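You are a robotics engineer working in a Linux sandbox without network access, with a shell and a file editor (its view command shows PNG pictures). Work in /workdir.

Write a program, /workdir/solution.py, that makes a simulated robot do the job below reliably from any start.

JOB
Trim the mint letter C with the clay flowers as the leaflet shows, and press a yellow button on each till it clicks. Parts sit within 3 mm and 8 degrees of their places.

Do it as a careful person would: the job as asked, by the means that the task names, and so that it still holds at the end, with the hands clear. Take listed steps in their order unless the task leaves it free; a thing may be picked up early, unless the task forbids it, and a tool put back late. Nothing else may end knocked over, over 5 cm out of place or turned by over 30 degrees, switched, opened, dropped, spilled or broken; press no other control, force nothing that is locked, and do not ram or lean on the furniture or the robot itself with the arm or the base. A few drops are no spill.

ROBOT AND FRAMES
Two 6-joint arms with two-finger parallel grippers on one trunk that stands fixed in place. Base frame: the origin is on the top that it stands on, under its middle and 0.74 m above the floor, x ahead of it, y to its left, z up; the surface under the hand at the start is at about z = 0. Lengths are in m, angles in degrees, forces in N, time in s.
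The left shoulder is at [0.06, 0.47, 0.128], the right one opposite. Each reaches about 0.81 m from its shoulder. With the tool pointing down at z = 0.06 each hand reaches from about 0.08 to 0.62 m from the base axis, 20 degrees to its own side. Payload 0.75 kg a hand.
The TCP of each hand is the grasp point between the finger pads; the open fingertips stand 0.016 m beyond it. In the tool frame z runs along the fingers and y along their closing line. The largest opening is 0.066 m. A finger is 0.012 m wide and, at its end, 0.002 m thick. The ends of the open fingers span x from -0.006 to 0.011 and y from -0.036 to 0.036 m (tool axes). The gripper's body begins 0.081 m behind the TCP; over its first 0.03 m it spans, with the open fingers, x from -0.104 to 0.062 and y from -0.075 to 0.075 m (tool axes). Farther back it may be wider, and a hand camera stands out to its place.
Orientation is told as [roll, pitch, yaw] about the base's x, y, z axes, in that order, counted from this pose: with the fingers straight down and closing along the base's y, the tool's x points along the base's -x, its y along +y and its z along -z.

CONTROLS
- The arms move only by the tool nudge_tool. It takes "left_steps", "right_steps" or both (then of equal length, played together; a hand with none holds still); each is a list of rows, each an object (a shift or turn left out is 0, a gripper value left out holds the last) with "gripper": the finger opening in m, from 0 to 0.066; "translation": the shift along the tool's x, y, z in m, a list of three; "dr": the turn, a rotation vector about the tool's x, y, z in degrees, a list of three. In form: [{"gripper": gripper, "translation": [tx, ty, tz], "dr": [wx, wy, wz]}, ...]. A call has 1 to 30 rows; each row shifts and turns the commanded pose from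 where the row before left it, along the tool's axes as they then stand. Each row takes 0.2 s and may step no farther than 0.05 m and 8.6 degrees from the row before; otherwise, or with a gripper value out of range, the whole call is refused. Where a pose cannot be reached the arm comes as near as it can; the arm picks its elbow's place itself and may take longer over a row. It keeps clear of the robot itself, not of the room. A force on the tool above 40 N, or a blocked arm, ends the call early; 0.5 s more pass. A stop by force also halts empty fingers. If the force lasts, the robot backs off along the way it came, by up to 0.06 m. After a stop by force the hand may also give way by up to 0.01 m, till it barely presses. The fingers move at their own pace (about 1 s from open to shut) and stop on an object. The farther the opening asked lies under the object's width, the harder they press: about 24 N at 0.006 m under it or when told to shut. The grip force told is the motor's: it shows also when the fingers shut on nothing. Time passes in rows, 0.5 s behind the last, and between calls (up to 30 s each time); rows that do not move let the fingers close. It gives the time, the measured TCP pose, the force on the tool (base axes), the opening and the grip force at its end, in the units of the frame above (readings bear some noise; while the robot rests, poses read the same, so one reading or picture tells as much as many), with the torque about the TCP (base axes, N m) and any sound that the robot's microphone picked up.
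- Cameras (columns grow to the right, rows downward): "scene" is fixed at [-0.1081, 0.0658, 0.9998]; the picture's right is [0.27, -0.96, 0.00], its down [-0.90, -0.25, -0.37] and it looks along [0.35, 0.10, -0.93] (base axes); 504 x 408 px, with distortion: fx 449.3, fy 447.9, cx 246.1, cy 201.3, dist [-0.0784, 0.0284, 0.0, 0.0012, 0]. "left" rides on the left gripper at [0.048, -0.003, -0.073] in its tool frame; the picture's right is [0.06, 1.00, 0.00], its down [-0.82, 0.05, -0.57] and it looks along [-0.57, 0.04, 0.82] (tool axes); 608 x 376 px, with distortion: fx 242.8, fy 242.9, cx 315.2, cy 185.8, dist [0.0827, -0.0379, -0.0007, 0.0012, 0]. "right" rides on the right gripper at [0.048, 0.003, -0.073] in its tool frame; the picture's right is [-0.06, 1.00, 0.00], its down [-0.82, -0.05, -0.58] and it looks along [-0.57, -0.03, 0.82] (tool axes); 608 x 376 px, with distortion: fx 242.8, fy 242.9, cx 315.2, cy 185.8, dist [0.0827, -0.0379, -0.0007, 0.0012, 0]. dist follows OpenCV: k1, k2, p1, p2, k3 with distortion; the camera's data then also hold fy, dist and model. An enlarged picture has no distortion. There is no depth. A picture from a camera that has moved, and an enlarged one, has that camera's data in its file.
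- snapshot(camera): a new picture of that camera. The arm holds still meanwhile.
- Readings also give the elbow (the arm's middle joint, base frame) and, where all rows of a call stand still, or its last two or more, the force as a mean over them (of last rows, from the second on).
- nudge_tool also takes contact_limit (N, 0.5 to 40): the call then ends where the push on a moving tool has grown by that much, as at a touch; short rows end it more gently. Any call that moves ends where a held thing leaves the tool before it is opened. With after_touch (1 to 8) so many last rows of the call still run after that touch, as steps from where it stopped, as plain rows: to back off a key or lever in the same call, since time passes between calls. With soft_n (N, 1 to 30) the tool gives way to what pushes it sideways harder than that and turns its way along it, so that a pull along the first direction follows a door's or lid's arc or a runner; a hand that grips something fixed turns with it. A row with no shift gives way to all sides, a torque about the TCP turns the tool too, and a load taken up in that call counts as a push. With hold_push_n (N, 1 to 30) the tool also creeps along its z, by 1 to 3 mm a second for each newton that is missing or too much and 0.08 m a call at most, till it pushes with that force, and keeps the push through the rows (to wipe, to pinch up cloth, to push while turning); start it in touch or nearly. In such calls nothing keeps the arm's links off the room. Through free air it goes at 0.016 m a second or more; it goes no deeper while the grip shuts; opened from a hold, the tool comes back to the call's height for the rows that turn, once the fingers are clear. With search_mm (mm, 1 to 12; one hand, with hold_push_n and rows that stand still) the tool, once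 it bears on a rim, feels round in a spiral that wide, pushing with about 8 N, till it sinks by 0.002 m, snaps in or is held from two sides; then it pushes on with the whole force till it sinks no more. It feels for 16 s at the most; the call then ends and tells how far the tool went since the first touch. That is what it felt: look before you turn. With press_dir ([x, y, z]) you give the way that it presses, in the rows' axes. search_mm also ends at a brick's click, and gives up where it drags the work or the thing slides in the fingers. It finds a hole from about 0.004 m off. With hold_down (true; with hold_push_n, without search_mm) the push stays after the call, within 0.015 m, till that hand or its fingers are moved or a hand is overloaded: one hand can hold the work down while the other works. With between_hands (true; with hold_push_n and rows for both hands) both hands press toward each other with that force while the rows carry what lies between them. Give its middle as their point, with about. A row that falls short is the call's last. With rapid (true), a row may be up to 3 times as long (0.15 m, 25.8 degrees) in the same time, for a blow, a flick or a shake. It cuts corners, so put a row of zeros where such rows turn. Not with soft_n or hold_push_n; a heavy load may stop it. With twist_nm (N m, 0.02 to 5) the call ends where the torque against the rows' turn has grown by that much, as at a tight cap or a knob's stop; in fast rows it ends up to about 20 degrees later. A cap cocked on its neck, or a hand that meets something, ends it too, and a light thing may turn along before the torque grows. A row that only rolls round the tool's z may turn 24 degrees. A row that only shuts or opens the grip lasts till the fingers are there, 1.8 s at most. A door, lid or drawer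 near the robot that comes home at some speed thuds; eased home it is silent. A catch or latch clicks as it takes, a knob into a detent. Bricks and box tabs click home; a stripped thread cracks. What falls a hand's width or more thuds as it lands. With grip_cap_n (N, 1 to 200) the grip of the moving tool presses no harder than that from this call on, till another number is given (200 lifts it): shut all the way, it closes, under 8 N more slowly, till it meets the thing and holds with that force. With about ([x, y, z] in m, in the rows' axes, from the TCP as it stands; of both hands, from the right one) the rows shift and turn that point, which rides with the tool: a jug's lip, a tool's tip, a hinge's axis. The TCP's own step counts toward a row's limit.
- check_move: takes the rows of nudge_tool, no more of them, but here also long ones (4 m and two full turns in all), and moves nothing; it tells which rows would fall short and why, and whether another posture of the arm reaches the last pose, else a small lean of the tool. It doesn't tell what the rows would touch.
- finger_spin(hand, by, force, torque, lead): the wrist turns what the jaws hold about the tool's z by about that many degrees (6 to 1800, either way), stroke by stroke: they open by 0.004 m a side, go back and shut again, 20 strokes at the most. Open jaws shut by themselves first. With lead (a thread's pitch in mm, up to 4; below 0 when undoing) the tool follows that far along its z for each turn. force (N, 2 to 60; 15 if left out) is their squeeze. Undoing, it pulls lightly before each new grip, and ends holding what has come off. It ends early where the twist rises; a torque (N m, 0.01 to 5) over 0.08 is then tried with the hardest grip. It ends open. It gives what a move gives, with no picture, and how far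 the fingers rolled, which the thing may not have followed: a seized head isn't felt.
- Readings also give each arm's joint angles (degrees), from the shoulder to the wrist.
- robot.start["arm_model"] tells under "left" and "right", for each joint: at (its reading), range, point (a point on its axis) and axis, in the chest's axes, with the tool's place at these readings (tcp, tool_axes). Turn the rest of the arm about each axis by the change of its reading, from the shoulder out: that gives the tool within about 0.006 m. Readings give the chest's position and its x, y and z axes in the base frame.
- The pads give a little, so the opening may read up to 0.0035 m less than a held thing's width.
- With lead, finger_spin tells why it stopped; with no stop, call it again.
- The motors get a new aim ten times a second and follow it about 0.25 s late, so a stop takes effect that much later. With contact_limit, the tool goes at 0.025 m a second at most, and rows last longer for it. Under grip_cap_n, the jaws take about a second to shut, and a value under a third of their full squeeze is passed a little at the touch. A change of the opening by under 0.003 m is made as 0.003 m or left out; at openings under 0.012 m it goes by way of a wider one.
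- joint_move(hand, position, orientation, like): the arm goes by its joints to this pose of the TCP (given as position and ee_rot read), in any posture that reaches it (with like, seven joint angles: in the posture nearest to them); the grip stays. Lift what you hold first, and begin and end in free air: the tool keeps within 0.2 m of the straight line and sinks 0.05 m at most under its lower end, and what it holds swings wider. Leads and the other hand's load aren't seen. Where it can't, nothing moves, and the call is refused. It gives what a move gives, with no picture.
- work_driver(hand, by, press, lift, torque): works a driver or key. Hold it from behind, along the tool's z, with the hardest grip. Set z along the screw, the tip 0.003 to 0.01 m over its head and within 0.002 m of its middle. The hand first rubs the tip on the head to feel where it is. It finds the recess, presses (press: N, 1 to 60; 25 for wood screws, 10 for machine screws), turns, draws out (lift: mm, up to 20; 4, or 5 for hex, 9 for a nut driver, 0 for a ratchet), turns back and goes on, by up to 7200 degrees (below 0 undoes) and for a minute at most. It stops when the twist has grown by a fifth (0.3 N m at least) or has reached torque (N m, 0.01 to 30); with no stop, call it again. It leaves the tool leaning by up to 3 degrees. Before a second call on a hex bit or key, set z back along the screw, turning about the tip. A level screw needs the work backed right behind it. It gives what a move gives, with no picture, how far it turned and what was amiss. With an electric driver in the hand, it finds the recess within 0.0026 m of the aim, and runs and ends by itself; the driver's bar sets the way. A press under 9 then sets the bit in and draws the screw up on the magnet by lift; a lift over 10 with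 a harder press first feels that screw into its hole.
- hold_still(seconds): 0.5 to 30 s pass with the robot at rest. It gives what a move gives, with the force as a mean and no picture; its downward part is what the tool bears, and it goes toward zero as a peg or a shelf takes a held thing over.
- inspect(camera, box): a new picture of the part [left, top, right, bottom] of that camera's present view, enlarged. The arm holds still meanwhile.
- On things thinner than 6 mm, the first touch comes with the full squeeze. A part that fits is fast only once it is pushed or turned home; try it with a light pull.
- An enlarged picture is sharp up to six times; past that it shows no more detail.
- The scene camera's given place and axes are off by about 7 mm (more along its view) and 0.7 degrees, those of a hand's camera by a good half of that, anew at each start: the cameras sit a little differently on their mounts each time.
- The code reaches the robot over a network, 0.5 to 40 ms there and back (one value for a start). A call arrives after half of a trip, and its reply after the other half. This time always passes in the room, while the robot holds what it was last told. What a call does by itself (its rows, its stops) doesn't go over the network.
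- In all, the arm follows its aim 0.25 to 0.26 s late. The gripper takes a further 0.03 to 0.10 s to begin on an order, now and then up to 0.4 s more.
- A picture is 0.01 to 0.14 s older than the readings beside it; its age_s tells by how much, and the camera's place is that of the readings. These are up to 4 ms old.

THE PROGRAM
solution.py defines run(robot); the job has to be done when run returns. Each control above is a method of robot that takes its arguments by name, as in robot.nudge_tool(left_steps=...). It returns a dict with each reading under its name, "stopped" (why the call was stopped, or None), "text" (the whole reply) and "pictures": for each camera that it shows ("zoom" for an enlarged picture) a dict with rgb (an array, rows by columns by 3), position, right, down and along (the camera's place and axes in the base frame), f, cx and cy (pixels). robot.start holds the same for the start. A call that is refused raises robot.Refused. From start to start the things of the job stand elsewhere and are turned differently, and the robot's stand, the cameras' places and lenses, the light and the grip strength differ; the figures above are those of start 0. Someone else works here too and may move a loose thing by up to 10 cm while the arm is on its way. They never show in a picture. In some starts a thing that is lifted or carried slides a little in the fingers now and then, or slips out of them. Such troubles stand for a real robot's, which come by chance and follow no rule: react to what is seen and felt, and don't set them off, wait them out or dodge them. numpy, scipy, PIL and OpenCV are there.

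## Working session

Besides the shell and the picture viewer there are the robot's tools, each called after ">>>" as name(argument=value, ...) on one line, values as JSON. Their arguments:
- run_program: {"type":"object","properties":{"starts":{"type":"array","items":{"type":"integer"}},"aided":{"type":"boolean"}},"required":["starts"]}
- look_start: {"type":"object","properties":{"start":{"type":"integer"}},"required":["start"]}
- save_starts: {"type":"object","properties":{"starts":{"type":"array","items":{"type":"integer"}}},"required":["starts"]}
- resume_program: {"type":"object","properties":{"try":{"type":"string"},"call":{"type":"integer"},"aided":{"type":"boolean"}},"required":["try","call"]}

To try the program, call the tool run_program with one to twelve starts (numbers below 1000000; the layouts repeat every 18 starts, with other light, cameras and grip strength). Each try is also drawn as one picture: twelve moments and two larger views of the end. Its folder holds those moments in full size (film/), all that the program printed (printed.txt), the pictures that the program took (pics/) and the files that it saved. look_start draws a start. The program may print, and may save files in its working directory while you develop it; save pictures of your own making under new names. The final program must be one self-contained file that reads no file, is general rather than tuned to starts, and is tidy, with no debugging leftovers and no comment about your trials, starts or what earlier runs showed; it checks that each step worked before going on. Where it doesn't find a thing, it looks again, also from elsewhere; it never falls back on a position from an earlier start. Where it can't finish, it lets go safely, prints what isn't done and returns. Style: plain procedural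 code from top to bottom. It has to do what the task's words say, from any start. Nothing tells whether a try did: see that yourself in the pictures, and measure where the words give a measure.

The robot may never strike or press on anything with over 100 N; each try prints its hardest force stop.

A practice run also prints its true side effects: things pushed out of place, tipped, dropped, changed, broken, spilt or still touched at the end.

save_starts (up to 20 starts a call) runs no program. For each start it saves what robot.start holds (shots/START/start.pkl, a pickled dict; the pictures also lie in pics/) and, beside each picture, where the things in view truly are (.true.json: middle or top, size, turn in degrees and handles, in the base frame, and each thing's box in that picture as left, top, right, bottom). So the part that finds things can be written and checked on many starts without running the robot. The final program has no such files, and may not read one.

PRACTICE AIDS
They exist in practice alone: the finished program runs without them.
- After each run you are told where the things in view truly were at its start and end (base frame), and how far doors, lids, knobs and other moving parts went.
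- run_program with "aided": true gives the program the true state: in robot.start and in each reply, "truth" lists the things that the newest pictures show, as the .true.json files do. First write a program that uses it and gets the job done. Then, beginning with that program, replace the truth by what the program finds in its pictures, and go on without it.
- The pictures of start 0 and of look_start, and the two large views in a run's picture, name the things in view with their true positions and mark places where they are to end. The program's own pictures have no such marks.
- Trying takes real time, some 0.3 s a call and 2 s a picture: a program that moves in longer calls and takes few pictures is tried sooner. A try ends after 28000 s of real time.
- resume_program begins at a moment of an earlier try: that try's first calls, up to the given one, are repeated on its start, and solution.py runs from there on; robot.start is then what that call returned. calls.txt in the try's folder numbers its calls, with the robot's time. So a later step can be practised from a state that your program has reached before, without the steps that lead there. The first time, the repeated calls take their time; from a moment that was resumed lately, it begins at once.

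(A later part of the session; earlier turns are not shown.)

View /workdir/v/a.png

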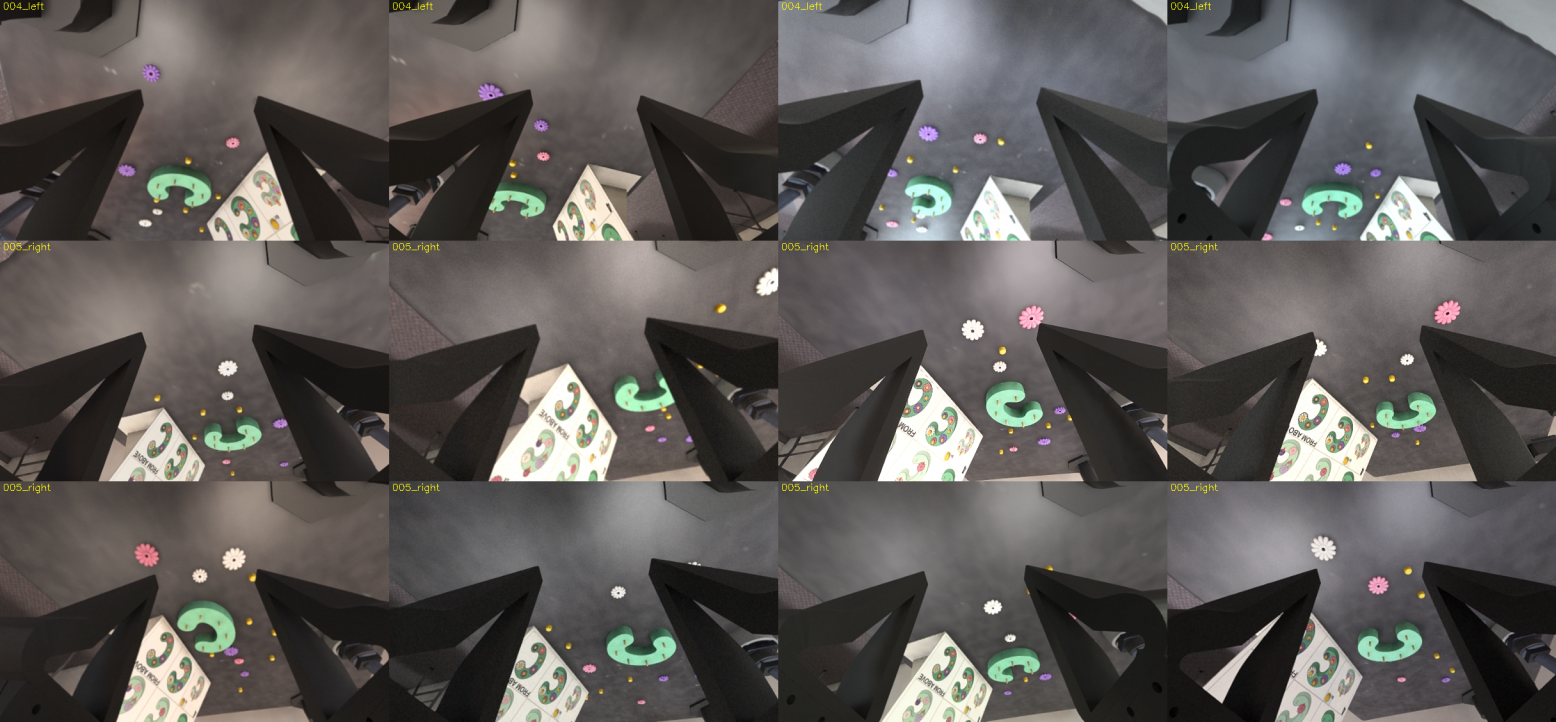

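```bash
cd /workdir && ls -la . src && cat src/geo.py src/arm.py src/log.py
```

```text
.:
total 112
drwxr-xr-x  8 agent agent  4096 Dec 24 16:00 .
drwxr-xr-x 22 root  root   4096 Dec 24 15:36 ..
-rw-r--r--  1 agent agent  1426 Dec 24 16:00 c1.py
-rw-r--r--  1 agent agent  1299 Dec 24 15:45 k1.py
-rw-r--r--  1 agent agent  1374 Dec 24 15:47 k2.py
-rw-r--r--  1 agent agent   903 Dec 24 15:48 k3.py
-rw-r--r--  1 agent agent  1280 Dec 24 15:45 kin0.py
-rw-r--r--  1 agent agent   977 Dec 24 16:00 l1.py
-rwxr-xr-x  1 agent agent    41 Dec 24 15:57 last.sh
-rw-r--r--  1 agent agent  5084 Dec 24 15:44 letter0.pkl
-rw-r--r--  1 agent agent 12962 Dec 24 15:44 letter1.pkl
-rw-r--r--  1 agent agent  2019 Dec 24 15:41 lib0.py
-rw-r--r--  1 agent agent   818 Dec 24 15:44 m1.py
-rw-r--r--  1 agent agent  3132 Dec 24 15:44 m2.py
-rw-r--r--  1 agent agent   728 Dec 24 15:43 mont.py
drwxr-xr-x  2 agent agent  4096 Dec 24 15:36 pics
drwxr-xr-x 25 agent agent  4096 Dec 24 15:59 runs
drwxr-xr-x 20 agent agent  4096 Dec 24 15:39 shots
-rw-r--r--  1 agent agent  7164 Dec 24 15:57 solution.py
drwxr-xr-x  2 agent agent  4096 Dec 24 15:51 src
drwxr-xr-x  3 agent agent  4096 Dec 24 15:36 start0
drwxr-xr-x  2 agent agent  4096 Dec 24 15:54 v
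-rw-r--r--  1 agent agent  1437 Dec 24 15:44 vis0.py

src:
total 24
drwxr-xr-x 2 agent agent 4096 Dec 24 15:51 .
drwxr-xr-x 8 agent agent 4096 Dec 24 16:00 ..
-rw-r--r-- 1 agent agent 5050 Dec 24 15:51 arm.py
-rw-r--r-- 1 agent agent  948 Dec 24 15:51 geo.py
-rw-r--r-- 1 agent agent  724 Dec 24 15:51 log.py
import cv2
import numpy as np
from scipy.ndimage import gaussian_filter1d
from scipy.spatial.transform import Rotation

HANDS = ("left", "right")
UP = np.array([0.0, 0.0, 1.0])
POINTING_DOWN = np.diag([-1.0, 1.0, -1.0])
inv = np.linalg.inv
norm = np.linalg.norm


def turn(vector):
    return cv2.Rodrigues(np.asarray(vector, float))[0]


def turn_of(matrix):
    return Rotation.from_matrix(matrix).as_rotvec()


def frame(rotation=None, origin=(0, 0, 0)):
    pose = np.eye(4)
    pose[:3, :3] = np.eye(3) if rotation is None else rotation
    pose[:3, 3] = origin
    return pose


def apply(pose, points):
    return np.asarray(points) @ pose[:3, :3].T + pose[:3, 3]


def squared_up(axes):
    u, _, v = np.linalg.svd(np.array(axes, float).T)
    return u @ v


def wrap(angle, period=2 * np.pi):
    return (angle + period / 2) % period - period / 2


def hand_pose(position, yaw):
    return frame(turn(UP * yaw) @ POINTING_DOWN, position)

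JOINTS = [0, 1, 3, 4, 5, 6]


def new_arm(robot, hand):
    start = robot.start
    model = start["arm_model"][hand]
    chest = frame(squared_up(start["chest axes"]), start["chest position"])
    axes = np.array(model["axis"])[JOINTS] @ chest[:3, :3].T
    arm = {"robot": robot, "hand": hand,
           "zero": np.radians(model["at"])[JOINTS],
           "range": np.radians(model["range"])[JOINTS],
           "axes": axes / norm(axes, axis=1)[:, None],
           "points": apply(chest, np.array(model["point"])[JOINTS]),
           "tool": chest @ frame(squared_up(model["tool_axes"]), model["tcp"]),
           "lag": np.zeros((2, 6)), "way": np.zeros(6, int)}
    take_readings(arm, start)
    arm["aim"] = arm["pose"]
    return arm


def forward(arm, joints):
    """The tool's pose at these joint angles, and its Jacobian."""
    pose, axes, points = np.eye(4), [], []
    for axis, point, angle in zip(arm["axes"], arm["points"], joints - arm["zero"]):
        axes.append(pose[:3, :3] @ axis)
        points.append(apply(pose, point))
        rotation = turn(axis * angle)
        pose = pose @ frame(rotation, point - rotation @ point)
    pose = pose @ arm["tool"]
    return pose, np.hstack([np.cross(axes, pose[:3, 3] - points), axes]).T


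def pose_error(goal, pose):
    return np.r_[goal[:3, 3] - pose[:3, 3], cv2.Rodrigues(goal[:3, :3] @ pose[:3, :3].T)[0][:, 0]]


def inverse(arm, goal, joints):
    for _ in range(30):
        pose, jacobian = forward(arm, joints)
        error = pose_error(goal, pose)
        if norm(error) < 1e-5:
            break
        step = np.linalg.solve(jacobian.T @ jacobian + 1e-6 * np.eye(6), jacobian.T @ error)
        joints = joints + step / max(1, np.abs(step).max() / 0.3)
    return joints


def take_readings(arm, reply):
    hand = arm["hand"]
    rotation = Rotation.from_euler("xyz", reply[hand + "_ee_rot"], degrees=True).as_matrix()
    arm["pose"] = frame(rotation @ POINTING_DOWN, reply[hand + "_position"])
    arm["joints"] = inverse(arm, arm["pose"], np.radians(reply[hand + "_joint angles"])[JOINTS])
    arm["opening"] = reply[hand + "_gripper_width"]
    arm["force"] = np.array(reply[hand + "_force"])


def usual_lag(arm, joints):
    """How far each joint's aim has to lead it, for falling and for rising angles."""
    reach = norm((forward(arm, joints)[0][:3, 3] - arm["points"][1])[:2])
    return np.radians([[-0.1, -0.6 - 3.5 * reach, -0.6, -0.1, -0.2, -0.15],
                       [0.13, 0.15 - 0.9 * reach, -0.05, 0.07, 0.2, 0.2]])


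def send(arm, aims, grip=None, **options):
    rows = []
    for aim in aims:
        step = inv(arm["aim"]) @ aim
        parts = int(max(norm(step[:3, 3]) / 0.048, norm(turn_of(step[:3, :3])) / 0.148)) + 1
        part = turn(turn_of(step[:3, :3]) / parts)
        for k in range(parts):
            shift = np.linalg.matrix_power(part.T, k) @ step[:3, 3] / parts
            rows.append({"translation": shift.tolist(), "dr": np.degrees(turn_of(part)).tolist()})
        arm["aim"] = aim
    if grip is not None:
        rows[0]["gripper"] = float(grip)
    for k in range(0, len(rows), 30):
        reply = arm["robot"].nudge_tool(**{arm["hand"] + "_steps": rows[k:k + 30]}, **options)
        take_readings(arm, reply)
        if reply["stopped"]:
            break
    return reply


def follow(arm, path, grip=None):
    """Takes the joints through these angles, each led by its lag in the way that it turns."""
    aims, last, way = [], arm["joints"], arm["way"].copy()
    lead = inverse(arm, arm["aim"], last) - last
    moved = np.zeros(6, bool)
    for joints in path:
        turning = np.abs(joints - last) > np.radians(0.02)
        way = np.where(turning, joints > last, way)
        lead = np.where(turning, (usual_lag(arm, joints) + arm["lag"])[way, range(6)], lead)
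        last = np.where(turning, joints, last)
        moved |= turning
        aims.append(forward(arm, joints + lead)[0])
    reply = send(arm, aims, grip)
    short = np.where(moved, path[-1] - arm["joints"], 0)
    arm["lag"][way, range(6)] += GAIN * short
    arm["lag"][1 - way, range(6)] += 0.2 * short
    arm["way"] = way
    return reply


GAIN = 0.7


def line(arm, goal, step=0.03):
    """Joint angles along the straight line to a pose; it starts and ends slowly."""
    error = pose_error(goal, arm["pose"])
    size = max(norm(error[:3]) / step, norm(error[3:]) / 0.12)
    count = int(np.ceil(size + 2 * min(1, size ** 0.5)))
    ramp = np.minimum(np.minimum(np.arange(count) + 1, 0.5 * (count - np.arange(count)) ** 1.5), 2.5)
    path, joints = [], arm["joints"]
    for share in np.cumsum(ramp) / ramp.sum():
        pose = frame(turn(error[3:] * share) @ arm["pose"][:3, :3], arm["pose"][:3, 3] + error[:3] * share)
        joints = inverse(arm, pose, joints)
        path.append(joints)
    return path


def shift_sideways(arm, shift):
    jacobian = forward(arm, arm["joints"])[1]
    joints = arm["joints"].copy()
    joints[[0, 4]] += np.linalg.solve(jacobian[:2, [0, 4]], shift[:2])
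    return follow(arm, [joints])


import pickle as _pickle, time as _time
class Rec:
    def __init__(s,robot):
        s._r=robot; s.start=robot.start; s.Refused=robot.Refused; s.log=[('start',{},robot.start)]; s.n=0; s.last=robot.start
    def __getattr__(s,name):
        f=getattr(s._r,name)
        def call(**kw):
            r=f(**kw); s.n+=1
            s.log.append((name,kw,r))
            if 'left_position' in r: s.last=r
            if r.get('truth') is not None: s.truth=r['truth']
            return r
        return call
    def save(s):
        out=[(n,kw,{k:(v if k!='pictures' else {c:{a:b for a,b in p.items() if a!='rgb'} for c,p in v.items()}) for k,v in r.items()}) for n,kw,r in s.log]
        _pickle.dump(out,open('log.pkl','wb'))
```

```bash
cd /workdir && cat vis0.py m2.py mont.py last.sh; ls runs; cat start0/pics/000_right.json; cat shots/0/pics/*scene.true.json | head -60
```

```text
import numpy as np, cv2, json, pickle
from scipy.spatial.transform import Rotation as Rot
from scipy.ndimage import map_coordinates, gaussian_filter1d
def loadpic(f):
    p=json.load(open(f[:-4]+'.json')); p['rgb']=cv2.imread(f)[:,:,::-1].copy(); return p
def cam_pose(p):
    R=np.array([p['right'],p['down'],p['along']],float).T
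    u,s,v=np.linalg.svd(R); T=np.eye(4); T[:3,:3]=u@v; T[:3,3]=p['position']; return T
def K(p): return np.array([[p['f'],0,p['cx']],[0,p.get('fy',p['f']),p['cy']],[0,0,1.]])
def D(p): return np.array(p.get('dist',[0,0,0,0,0]),float)
def proj(p,X):
    x=X[...,0]/X[...,2]; y=X[...,1]/X[...,2]; k1,k2,p1,p2,k3=D(p); r=x*x+y*y
    g=1+k1*r+k2*r*r+k3*r**3
    return np.stack([p['f']*(x*g+2*p1*x*y+p2*(r+2*x*x))+p['cx'],p.get('fy',p['f'])*(y*g+p1*(r+2*y*y)+2*p2*x*y)+p['cy']],-1)
def rays(p,uv):
    n=cv2.undistortPointsIter(np.asarray(uv,float).reshape(-1,1,2),K(p),D(p),None,None,(3,30,1e-9)).reshape(-1,2)
    return np.c_[n,np.ones(len(n))]
def ap(T,X): return X@T[:3,:3].T+T[:3,3]
def mk(rv,t):
    T=np.eye(4); T[:3,:3]=Rot.from_rotvec(rv).as_matrix(); T[:3,3]=t; return T
inv=np.linalg.inv
def onplane(p,T,uv,z):
    d=rays(p,uv)@T[:3,:3].T; return T[:3,3]+d*((z-T[2,3])/d[:,2])[:,None]
def resample(P,n):
    Q=np.vstack([P,P[:1]]); s=np.r_[0,np.cumsum(np.linalg.norm(np.diff(Q,axis=0),axis=1))]
    t=np.linspace(0,s[-1],n,endpoint=False); return np.c_[np.interp(t,s,Q[:,0]),np.interp(t,s,Q[:,1])]
from vis0 import *
from scipy.optimize import least_squares
L,PG=pickle.load(open('letter0.pkl','rb'))
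def normals(P):
    t=np.roll(P,-1,0)-np.roll(P,1,0); t/=np.linalg.norm(t,axis=1)[:,None]; return np.c_[t[:,1],-t[:,0]]
def edges(p,Tcl,L,rad):
    """Tcl: letter(top face z=0)->camera"""
    im=p['rgb'].astype(np.float32)
    N=normals(L); X=np.c_[L,np.zeros(len(L))]; X2=X.copy(); X2[:,:2]+=1e-4*np.c_[-N[:,1],N[:,0]]
    C=ap(Tcl,X); uv=proj(p,C); t=proj(p,ap(Tcl,X2))-uv; t/=np.linalg.norm(t,axis=1)[:,None]
    n=np.c_[-t[:,1],t[:,0]]
    X3=X.copy(); X3[:,:2]+=1e-4*N; n*=np.sign(((proj(p,ap(Tcl,X3))-uv)*n).sum(1))[:,None]
    s=np.arange(-rad-3,rad+3.01,0.25)
    Q=uv[:,None]+s[None,:,None]*n[:,None]
    H,W=im.shape[:2]
    ok=(Q[...,0].min(1)>0)&(Q[...,0].max(1)<W-1)&(Q[...,1].min(1)>0)&(Q[...,1].max(1)<H-1)&(C[:,2]>0.02)&(np.abs(C[:,0]/C[:,2])<1.3)&(np.abs(C[:,1]/C[:,2])<0.85)
    pr=cv2.remap(im,Q[...,0].astype(np.float32),Q[...,1].astype(np.float32),cv2.INTER_CUBIC)
    g=-gaussian_filter1d(pr[...,1],3,axis=1,order=1)*4
    ins=np.roll(pr,10,1); out=np.roll(pr,-10,1)
    good=(ins[...,1]>ins[...,0]*1.2)&(ins[...,1]>120)&(out[...,1]>42)
    g=np.where(good,g,0); g[:,:12]=0; g[:,-12:]=0
    i=g.argmax(1); r=np.arange(len(i)); a,b,c=g[r,i-1],g[r,i],g[r,np.minimum(i+1,len(s)-1)]
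    off=s[i]+0.25*0.5*(a-c)/np.minimum(a-2*b+c,-1e-6)
    ok&=(b>8)&(a>0)&(c>0)
    return ok,uv+off[:,None]*n,n
def fit(p,Tcl,L,rads=(30,20,12,6,3,2,2)):
    X=np.c_[L,np.zeros(len(L))]
    for rad in rads:
        ok,e,n=edges(p,Tcl,L,rad)
        f=lambda x:((proj(p,ap(Tcl@mk(x[:3],x[3:]),X[ok]))-e[ok])*n[ok]).sum(1)
        r=least_squares(f,np.zeros(6),loss='cauchy',f_scale=max(rad/6,0.3),x_scale=[1,1,1,.1,.1,.1])
        Tcl=Tcl@mk(r.x[:3],r.x[3:])
    return Tcl,ok,e,n,r.fun
if __name__=='__main__':
    LOG,PICS=pickle.load(open('runs/003_start6/log.pkl','rb'))
    Ts=[]
    for k,P in enumerate(PICS):
        p=P['pic']; t=[t for t in P['truth'] if 'letter' in t['name']][0]
        Twl=mk([0,0,np.radians(t['yaw'])],t['centre'][:2]+[0.03]); P['Twl']=Twl
        T0=inv(cam_pose(p))@Twl
        T,ok,e,n,res=fit(p,T0,L,(40,30,20,12,6,3,2,2)); Ts.append(T)
    for it in range(6):
        acc=[[] for _ in L]; N=normals(L)
        for k in range(13):
            p=PICS[k]['pic']; Ts[k],ok,e,n,res=fit(p,Ts[k],L,(3,2))
            W=onplane(p,inv(Ts[k]),e[ok],0)[:,:2]
            for j,w in zip(np.where(ok)[0],W): acc[j].append((w-L[j])@N[j])
            if it==5: print(k,ok.sum(),np.median(np.abs(res)).round(3),res.std().round(3))
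        L=L+N*gaussian_filter1d(np.array([np.median(a) if a else 0 for a in acc]),0.6,mode='wrap')[:,None]
        L-=(L.min(0)+L.max(0))/2
        print(L.max(0)*2)
    for k,P in enumerate(PICS):
        p=P['pic']; Ts[k],ok,e,n,res=fit(p,Ts[k],L,(3,2))
        Tt=P['Twl']@inv(Ts[k]); Tr=cam_pose(p)
        print(k,'read',(Tr[:3,3]*1e3).round(1),'true',(Tt[:3,3]*1e3).round(1),'d',((Tt-Tr)[:3,3]*1e3).round(1),'rot',Rot.from_matrix(Tt[:3,:3]@Tr[:3,:3].T).as_rotvec(degrees=True).round(2),P['read']['right_joint angles'])
    pickle.dump((L,PG,Ts),open('letter1.pkl','wb'))
import sys,cv2,numpy as np
def mont(ims,out,cols=3,scale=1.0):
    H=max(i.shape[0] for i in ims);W=max(i.shape[1] for i in ims)
    ims=[cv2.copyMakeBorder(i,0,H-i.shape[0],0,W-i.shape[1],cv2.BORDER_CONSTANT) for i in ims]
    while len(ims)%cols: ims.append(np.zeros_like(ims[0]))
    m=np.vstack([np.hstack(ims[r:r+cols]) for r in range(0,len(ims),cols)])
    if scale!=1: m=cv2.resize(m,None,fx=scale,fy=scale,interpolation=cv2.INTER_AREA if scale<1 else cv2.INTER_CUBIC)
    cv2.imwrite(out,m)
if __name__=='__main__':
    ims=[]
    for f in sys.argv[4:]:
        i=cv2.imread(f); cv2.putText(i,f.split('/')[-1][:-4],(4,14),0,0.5,(0,255,255),1); ims.append(i)
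    mont(ims,sys.argv[1],int(sys.argv[2]),float(sys.argv[3]))
#!/bin/bash
ls -d runs/* | tail -${1:-1}
002_start6
003_start6
004_start6
005_start6
006_start6
007_start18
007_start19
007_start20
007_start21
007_start22
007_start23
007_start24
007_start25
007_start26
008_start27
008_start28
008_start29
008_start30
008_start31
008_start32
008_start33
008_start34
008_start35
{"position": [0.2414, 0.0101, 0.2923], "right": [0.0588, 0.9982, -0.0125], "down": [0.8191, -0.0411, 0.5721], "along": [0.5706, -0.0439, -0.82], "f": 242.8, "cx": 315.2, "cy": 185.8, "fy": 242.9, "dist": [0.0827, -0.0379, -0.0007, 0.0012, 0], "model": "radial", "age_s": 0.136}{"time_s": 0.0, "things": [{"name": "pegged cee letter", "centre": [0.35, 0.059, 0.024], "size": [0.142, 0.196, 0.048], "yaw": -90.0, "tilt": 0, "foot_top_z": [0.0, 0.048], "box": [268, 142, 333, 222]}, {"name": "large clay flower", "centre": [0.285, -0.233, 0.005], "size": [0.049, 0.049, 0.009], "yaw": 111.0, "tilt": 0, "foot_top_z": [0.0, 0.009], "box": [403, 226, 425, 247]}, {"name": "small clay flower", "centre": [0.429, 0.267, 0.005], "size": [0.034, 0.034, 0.009], "yaw": 32.0, "tilt": 0, "foot_top_z": [0.0, 0.009], "box": [217, 128, 231, 141]}, {"name": "large clay flower", "centre": [0.182, 0.059, 0.005], "size": [0.049, 0.049, 0.009], "yaw": -80.0, "tilt": 0, "foot_top_z": [0.0, 0.009], "box": [271, 237, 293, 258]}, {"name": "small clay flower", "centre": [0.313, -0.133, 0.005], "size": [0.034, 0.034, 0.009], "yaw": 3.0, "tilt": 0, "foot_top_z": [0.0, 0.009], "box": [367, 208, 382, 222]}, {"name": "large clay flower", "centre": [0.079, -0.195, 0.005], "size": [0.049, 0.049, 0.009], "yaw": -42.0, "tilt": 0, "foot_top_z": [0.0, 0.009], "box": [373, 309, 396, 332]}, {"name": "small clay flower", "centre": [0.197, 0.373, 0.005],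 "size": [0.034, 0.034, 0.009], "yaw": 74.0, "tilt": 0, "foot_top_z": [0.0, 0.009], "box": [146, 200, 161, 214]}, {"name": "flower button", "centre": [0.294, -0.059, 0.007], "size": [0.016, 0.016, 0.013], "yaw": 125.0, "tilt": 0, "foot_top_z": [0.0, 0.013], "box": [338, 211, 346, 219]}, {"name": "flower button", "centre": [0.434, 0.391, 0.007], "size": [0.016, 0.016, 0.013], "yaw": 96.0, "tilt": 0, "foot_top_z": [0.0, 0.013], "box": [174, 118, 181, 125]}, {"name": "flower button", "centre": [0.486, 0.036, 0.007], "size": [0.016, 0.016, 0.013], "yaw": -67.0, "tilt": 0, "foot_top_z": [0.0, 0.013]}, {"name": "flower button", "centre": [0.408, -0.086, 0.007], "size": [0.016, 0.016, 0.013], "yaw": 137.0, "tilt": 0, "foot_top_z": [0.0, 0.013]}, {"name": "flower button", "centre": [0.511, -0.199, 0.007], "size": [0.016, 0.016, 0.013], "yaw": -127.0, "tilt": 0, "foot_top_z": [0.0, 0.013], "box": [409, 146, 416, 154]}, {"name": "flower button", "centre": [0.341, 0.161, 0.007], "size": [0.016, 0.016, 0.013], "yaw": -3.0, "tilt": 0, "foot_top_z": [0.0, 0.013], "box": [253, 171, 260, 178]}, {"name": "leaflet", "centre": [0.619, 0.056, 0.133], "size": [0.42, 0.193, 0.265], "yaw": -92.0, "tilt": 0, "foot_top_z": [0.0, 0.265], "box": [234, -11, 444, 136]}]}
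```

View /workdir/start0/pics/000_scene.png

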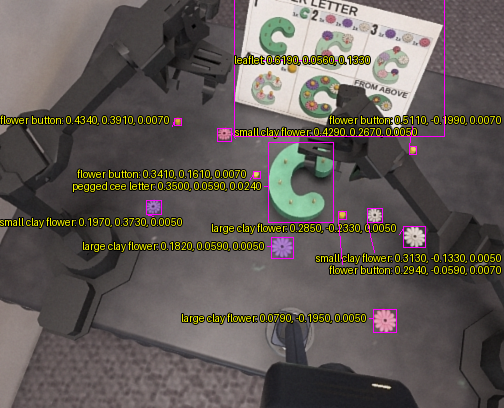

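View /workdir/runs/002_start6/pics/004_zoom.png

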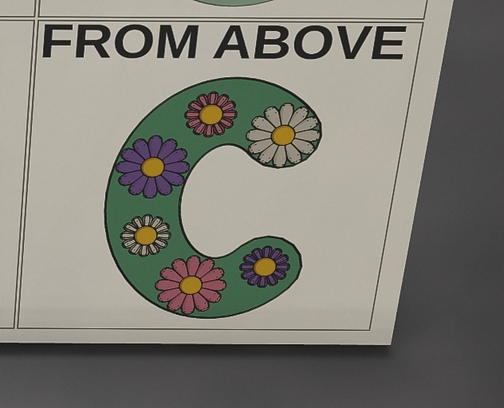

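```bash
cd /workdir && ls runs/002_start6/pics runs/006_start6/pics | tr '\n' ' '; python3 mont.py v/a.png 3 1 runs/006_start6/pics/{165,170,174,185,189,194,205,209,214}_zoom.png
```

```text
runs/002_start6/pics: 000_left.json 000_left.png 000_right.json 000_right.png 000_scene.json 000_scene.png 001_zoom.json 001_zoom.png 003_zoom.json 003_zoom.png 004_zoom.json 004_zoom.png 005_zoom.json 005_zoom.png 006_zoom.json 006_zoom.png 007_left.json 007_left.png  runs/006_start6/pics: 000_left.json 000_left.png 000_right.json 000_right.png 000_scene.json 000_scene.png 144_right.json 144_right.png 145_zoom.json 145_zoom.png 148_right.json 148_right.png 149_zoom.json 149_zoom.png 153_right.json 153_right.png 154_zoom.json 154_zoom.png 157_right.json 157_right.png 158_zoom.json 158_zoom.png 164_right.json 164_right.png 165_zoom.json 165_zoom.png 169_right.json 169_right.png 170_zoom.json 170_zoom.png 173_right.json 173_right.png 174_zoom.json 174_zoom.png 177_right.json 177_right.png 178_zoom.json 178_zoom.png 184_right.json 184_right.png 185_zoom.json 185_zoom.png 188_right.json 188_right.png 189_zoom.json 189_zoom.png 193_right.json 193_right.png 194_zoom.json 194_zoom.png 197_right.json 197_right.png 198_zoom.json 198_zoom.png 204_right.json 204_right.png 205_zoom.json 205_zoom.png 208_right.json 208_right.png 209_zoom.json 209_zoom.png 213_right.json 213_right.png 214_zoom.json 214_zoom.png 217_right.json 217_right.png 218_zoom.json 218_zoom.png 228_right.json 228_right.png 229_zoom.json 229_zoom.png 231_right.json 231_right.png 232_zoom.json 232_zoom.png 234_right.json 234_right.png 235_zoom.json 235_zoom.png 237_right.json 237_right.png 238_zoom.json 238_zoom.png 240_right.json 240_right.png 241_zoom.json 241_zoom.png 248_right.json 248_right.png 249_zoom.json 249_zoom.png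 251_right.json 251_right.png 252_zoom.json 252_zoom.png 254_right.json 254_right.png 255_zoom.json 255_zoom.png 257_right.json 257_right.png 258_zoom.json 258_zoom.png 260_right.json 260_right.png 261_zoom.json 261_zoom.png 
```

View /workdir/v/a.png

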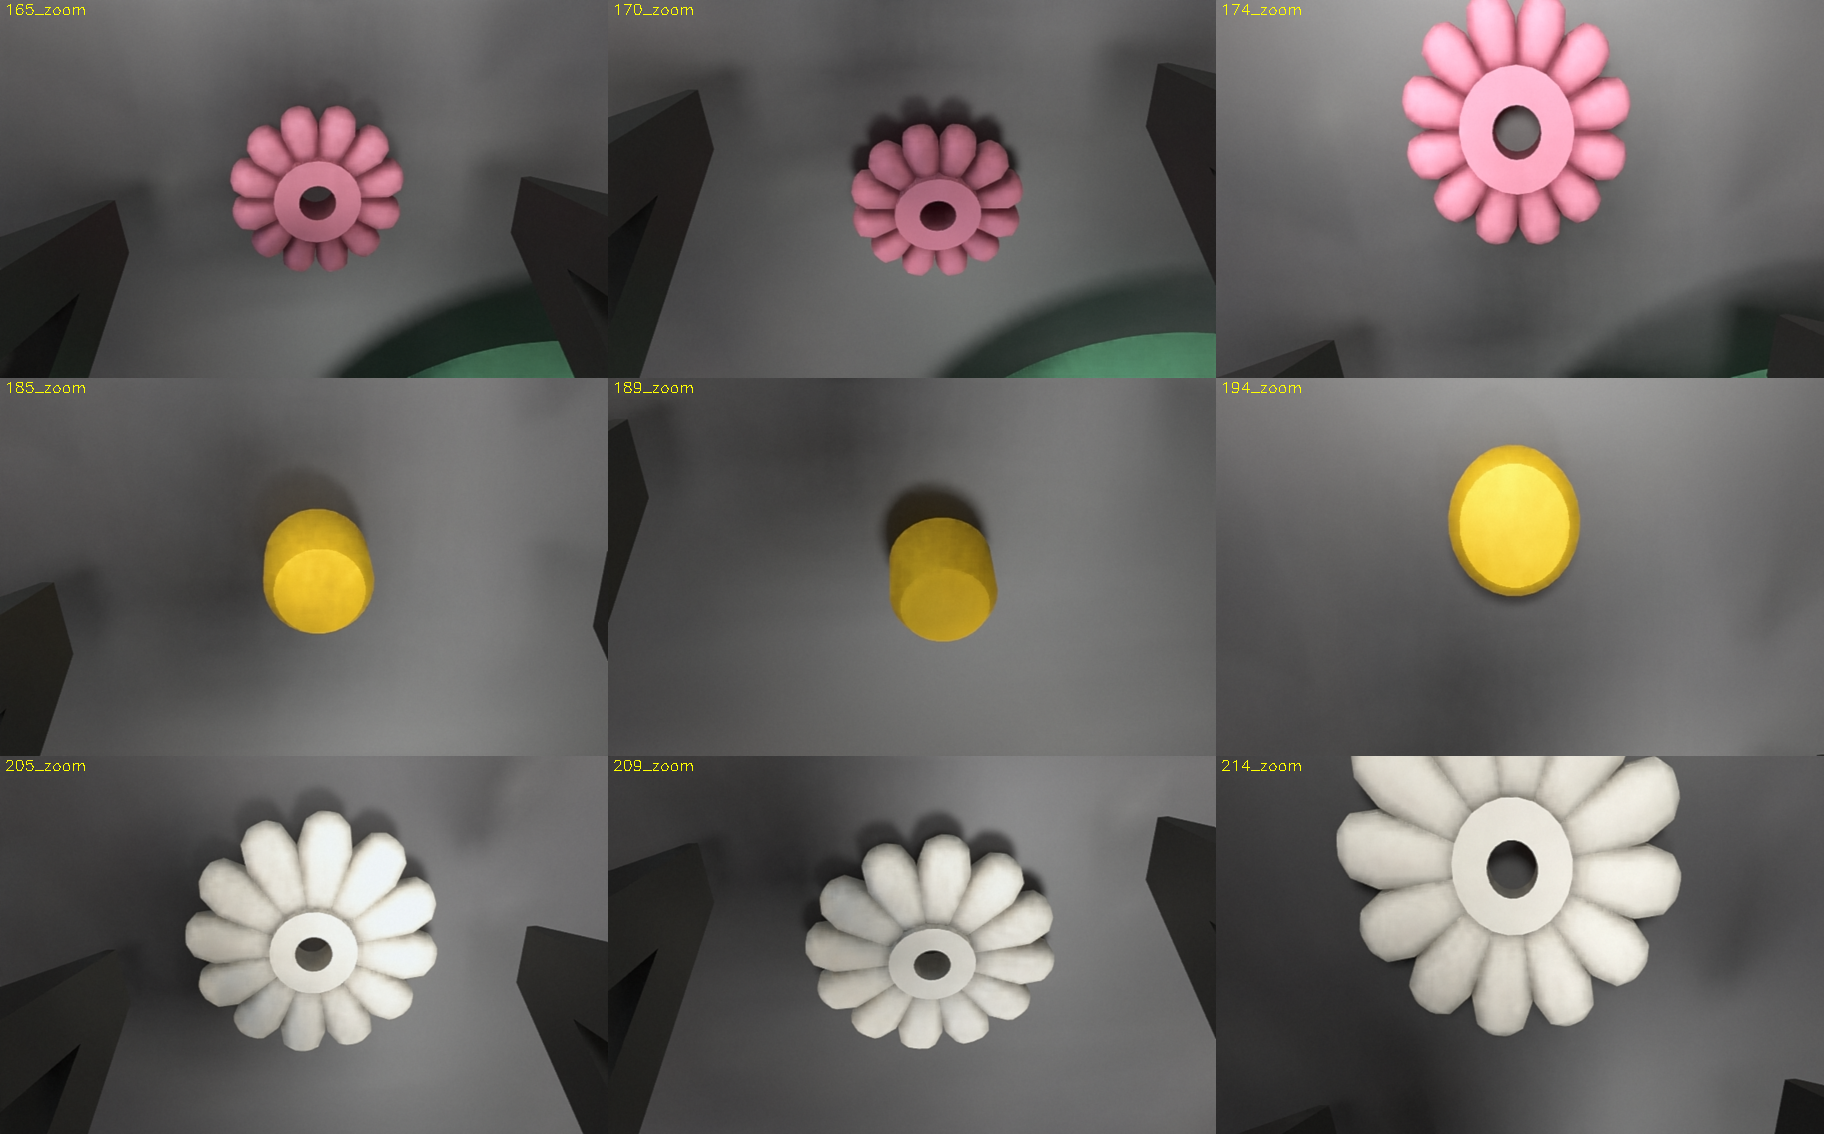

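```bash
cd /workdir && python3 mont.py v/a.png 3 1 runs/006_start6/pics/{228,234,237,248,254,257}_right.png runs/006_start6/pics/{229,238,258}_zoom.png; cat k3.py c1.py | head -80
```

```text
from kin0 import *; from lib0 import rot; import pickle,glob,cv2
np.set_printoptions(suppress=True,linewidth=200)
st,data=pickle.load(open(sorted(glob.glob('runs/*/j.pkl'))[-1],'rb'))
def P(r,h):
    T=np.eye(4); T[:3,:3]=rot(r[h+'_ee_rot']); T[:3,3]=r[h+'_position']; return T
img=np.full((6*190,1560,3),255,np.uint8)
for a,h in enumerate(['left','right']):
    m=model(st,h); d=data
    qc=np.degrees([x[1][h] for x in d]); qm=np.array([np.array(x[2][h+'_joint angles'])[J6] for x in d])
    qi=np.degrees([ik(m,P(x[2],h),np.radians(q)) for x,q in zip(d,qm)])
    for j in range(6):
        sc=[80,30,40,100,45,100][j]; o=np.array([a*780+5,j*190+[50,70,50,95,50,95][j]])
        t=np.arange(len(d))*5
        for y,c in ((qc[:,j],(160,160,160)),(qi[:,j],(255,0,0)),(qm[:,j],(0,0,255))):
            cv2.polylines(img,[(np.c_[t,-(y-qc[0,j])*sc]+o).astype(np.int32)],False,c)
cv2.imwrite('v/a.png',img)
from vis0 import *; import glob
np.set_printoptions(suppress=True,linewidth=200,precision=2)
out={}
for i in range(18):
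  for c in ('left','right'):
    p=loadpic(f'shots/{i}/pics/000_{c}.png'); im=p['rgb'].astype(np.float32)+1
    g=im[(im.max(2)<1.35*im.min(2))&(im.min(2)>40)&(im.max(2)<230)]
    wb=np.median(g/g[:,1:2],0); out.setdefault('wb',[]).append(np.r_[wb,np.percentile(g[:,1],[50])])
    out.setdefault('finger',[]).append(np.r_[0,0,0,im[260:300,170:190].mean()])
    im=im/wb; k=0
    for t in json.load(open(f'shots/{i}/pics/000_{c}.true.json'))['things']:
        n=t['name']
        if 'clay' in n: n='flower'
        if 'box' not in t or n=='leaflet': continue
        x0,y0,x1,y1=t['box']
        if y1>130 or min(x0,y0)<0 and n!='pegged cee letter' or x1>608: continue
        b=im[max(y0,0):y1,max(x0,0):x1].reshape(-1,3)
        if len(b)<20: continue
        s=b.max(1); b=b[s>=np.percentile(s,60)]; m=np.median(b,0)
        if n=='flower': n='pink' if m[0]>1.2*m[1] and m[0]>m[2] else 'purple' if m[2]>1.2*m[1] else 'white'
        out.setdefault(n,[]).append(np.r_[m/m[1],m[1]])
for n,v in out.items(): v=np.array(v); print(n,len(v),v.min(0),np.median(v,0),v.max(0))
for f,pts in (('runs/006_start6/pics/229_zoom.png',[(420,110),(130,150)]),('runs/006_start6/pics/249_zoom.png',[(196,68),(470,40),(556,346)])):
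    im=cv2.imread(f)[:,:,::-1]
    for x,y in pts: print(im[y-2:y+3,x-2:x+3].mean((0,1)))
```

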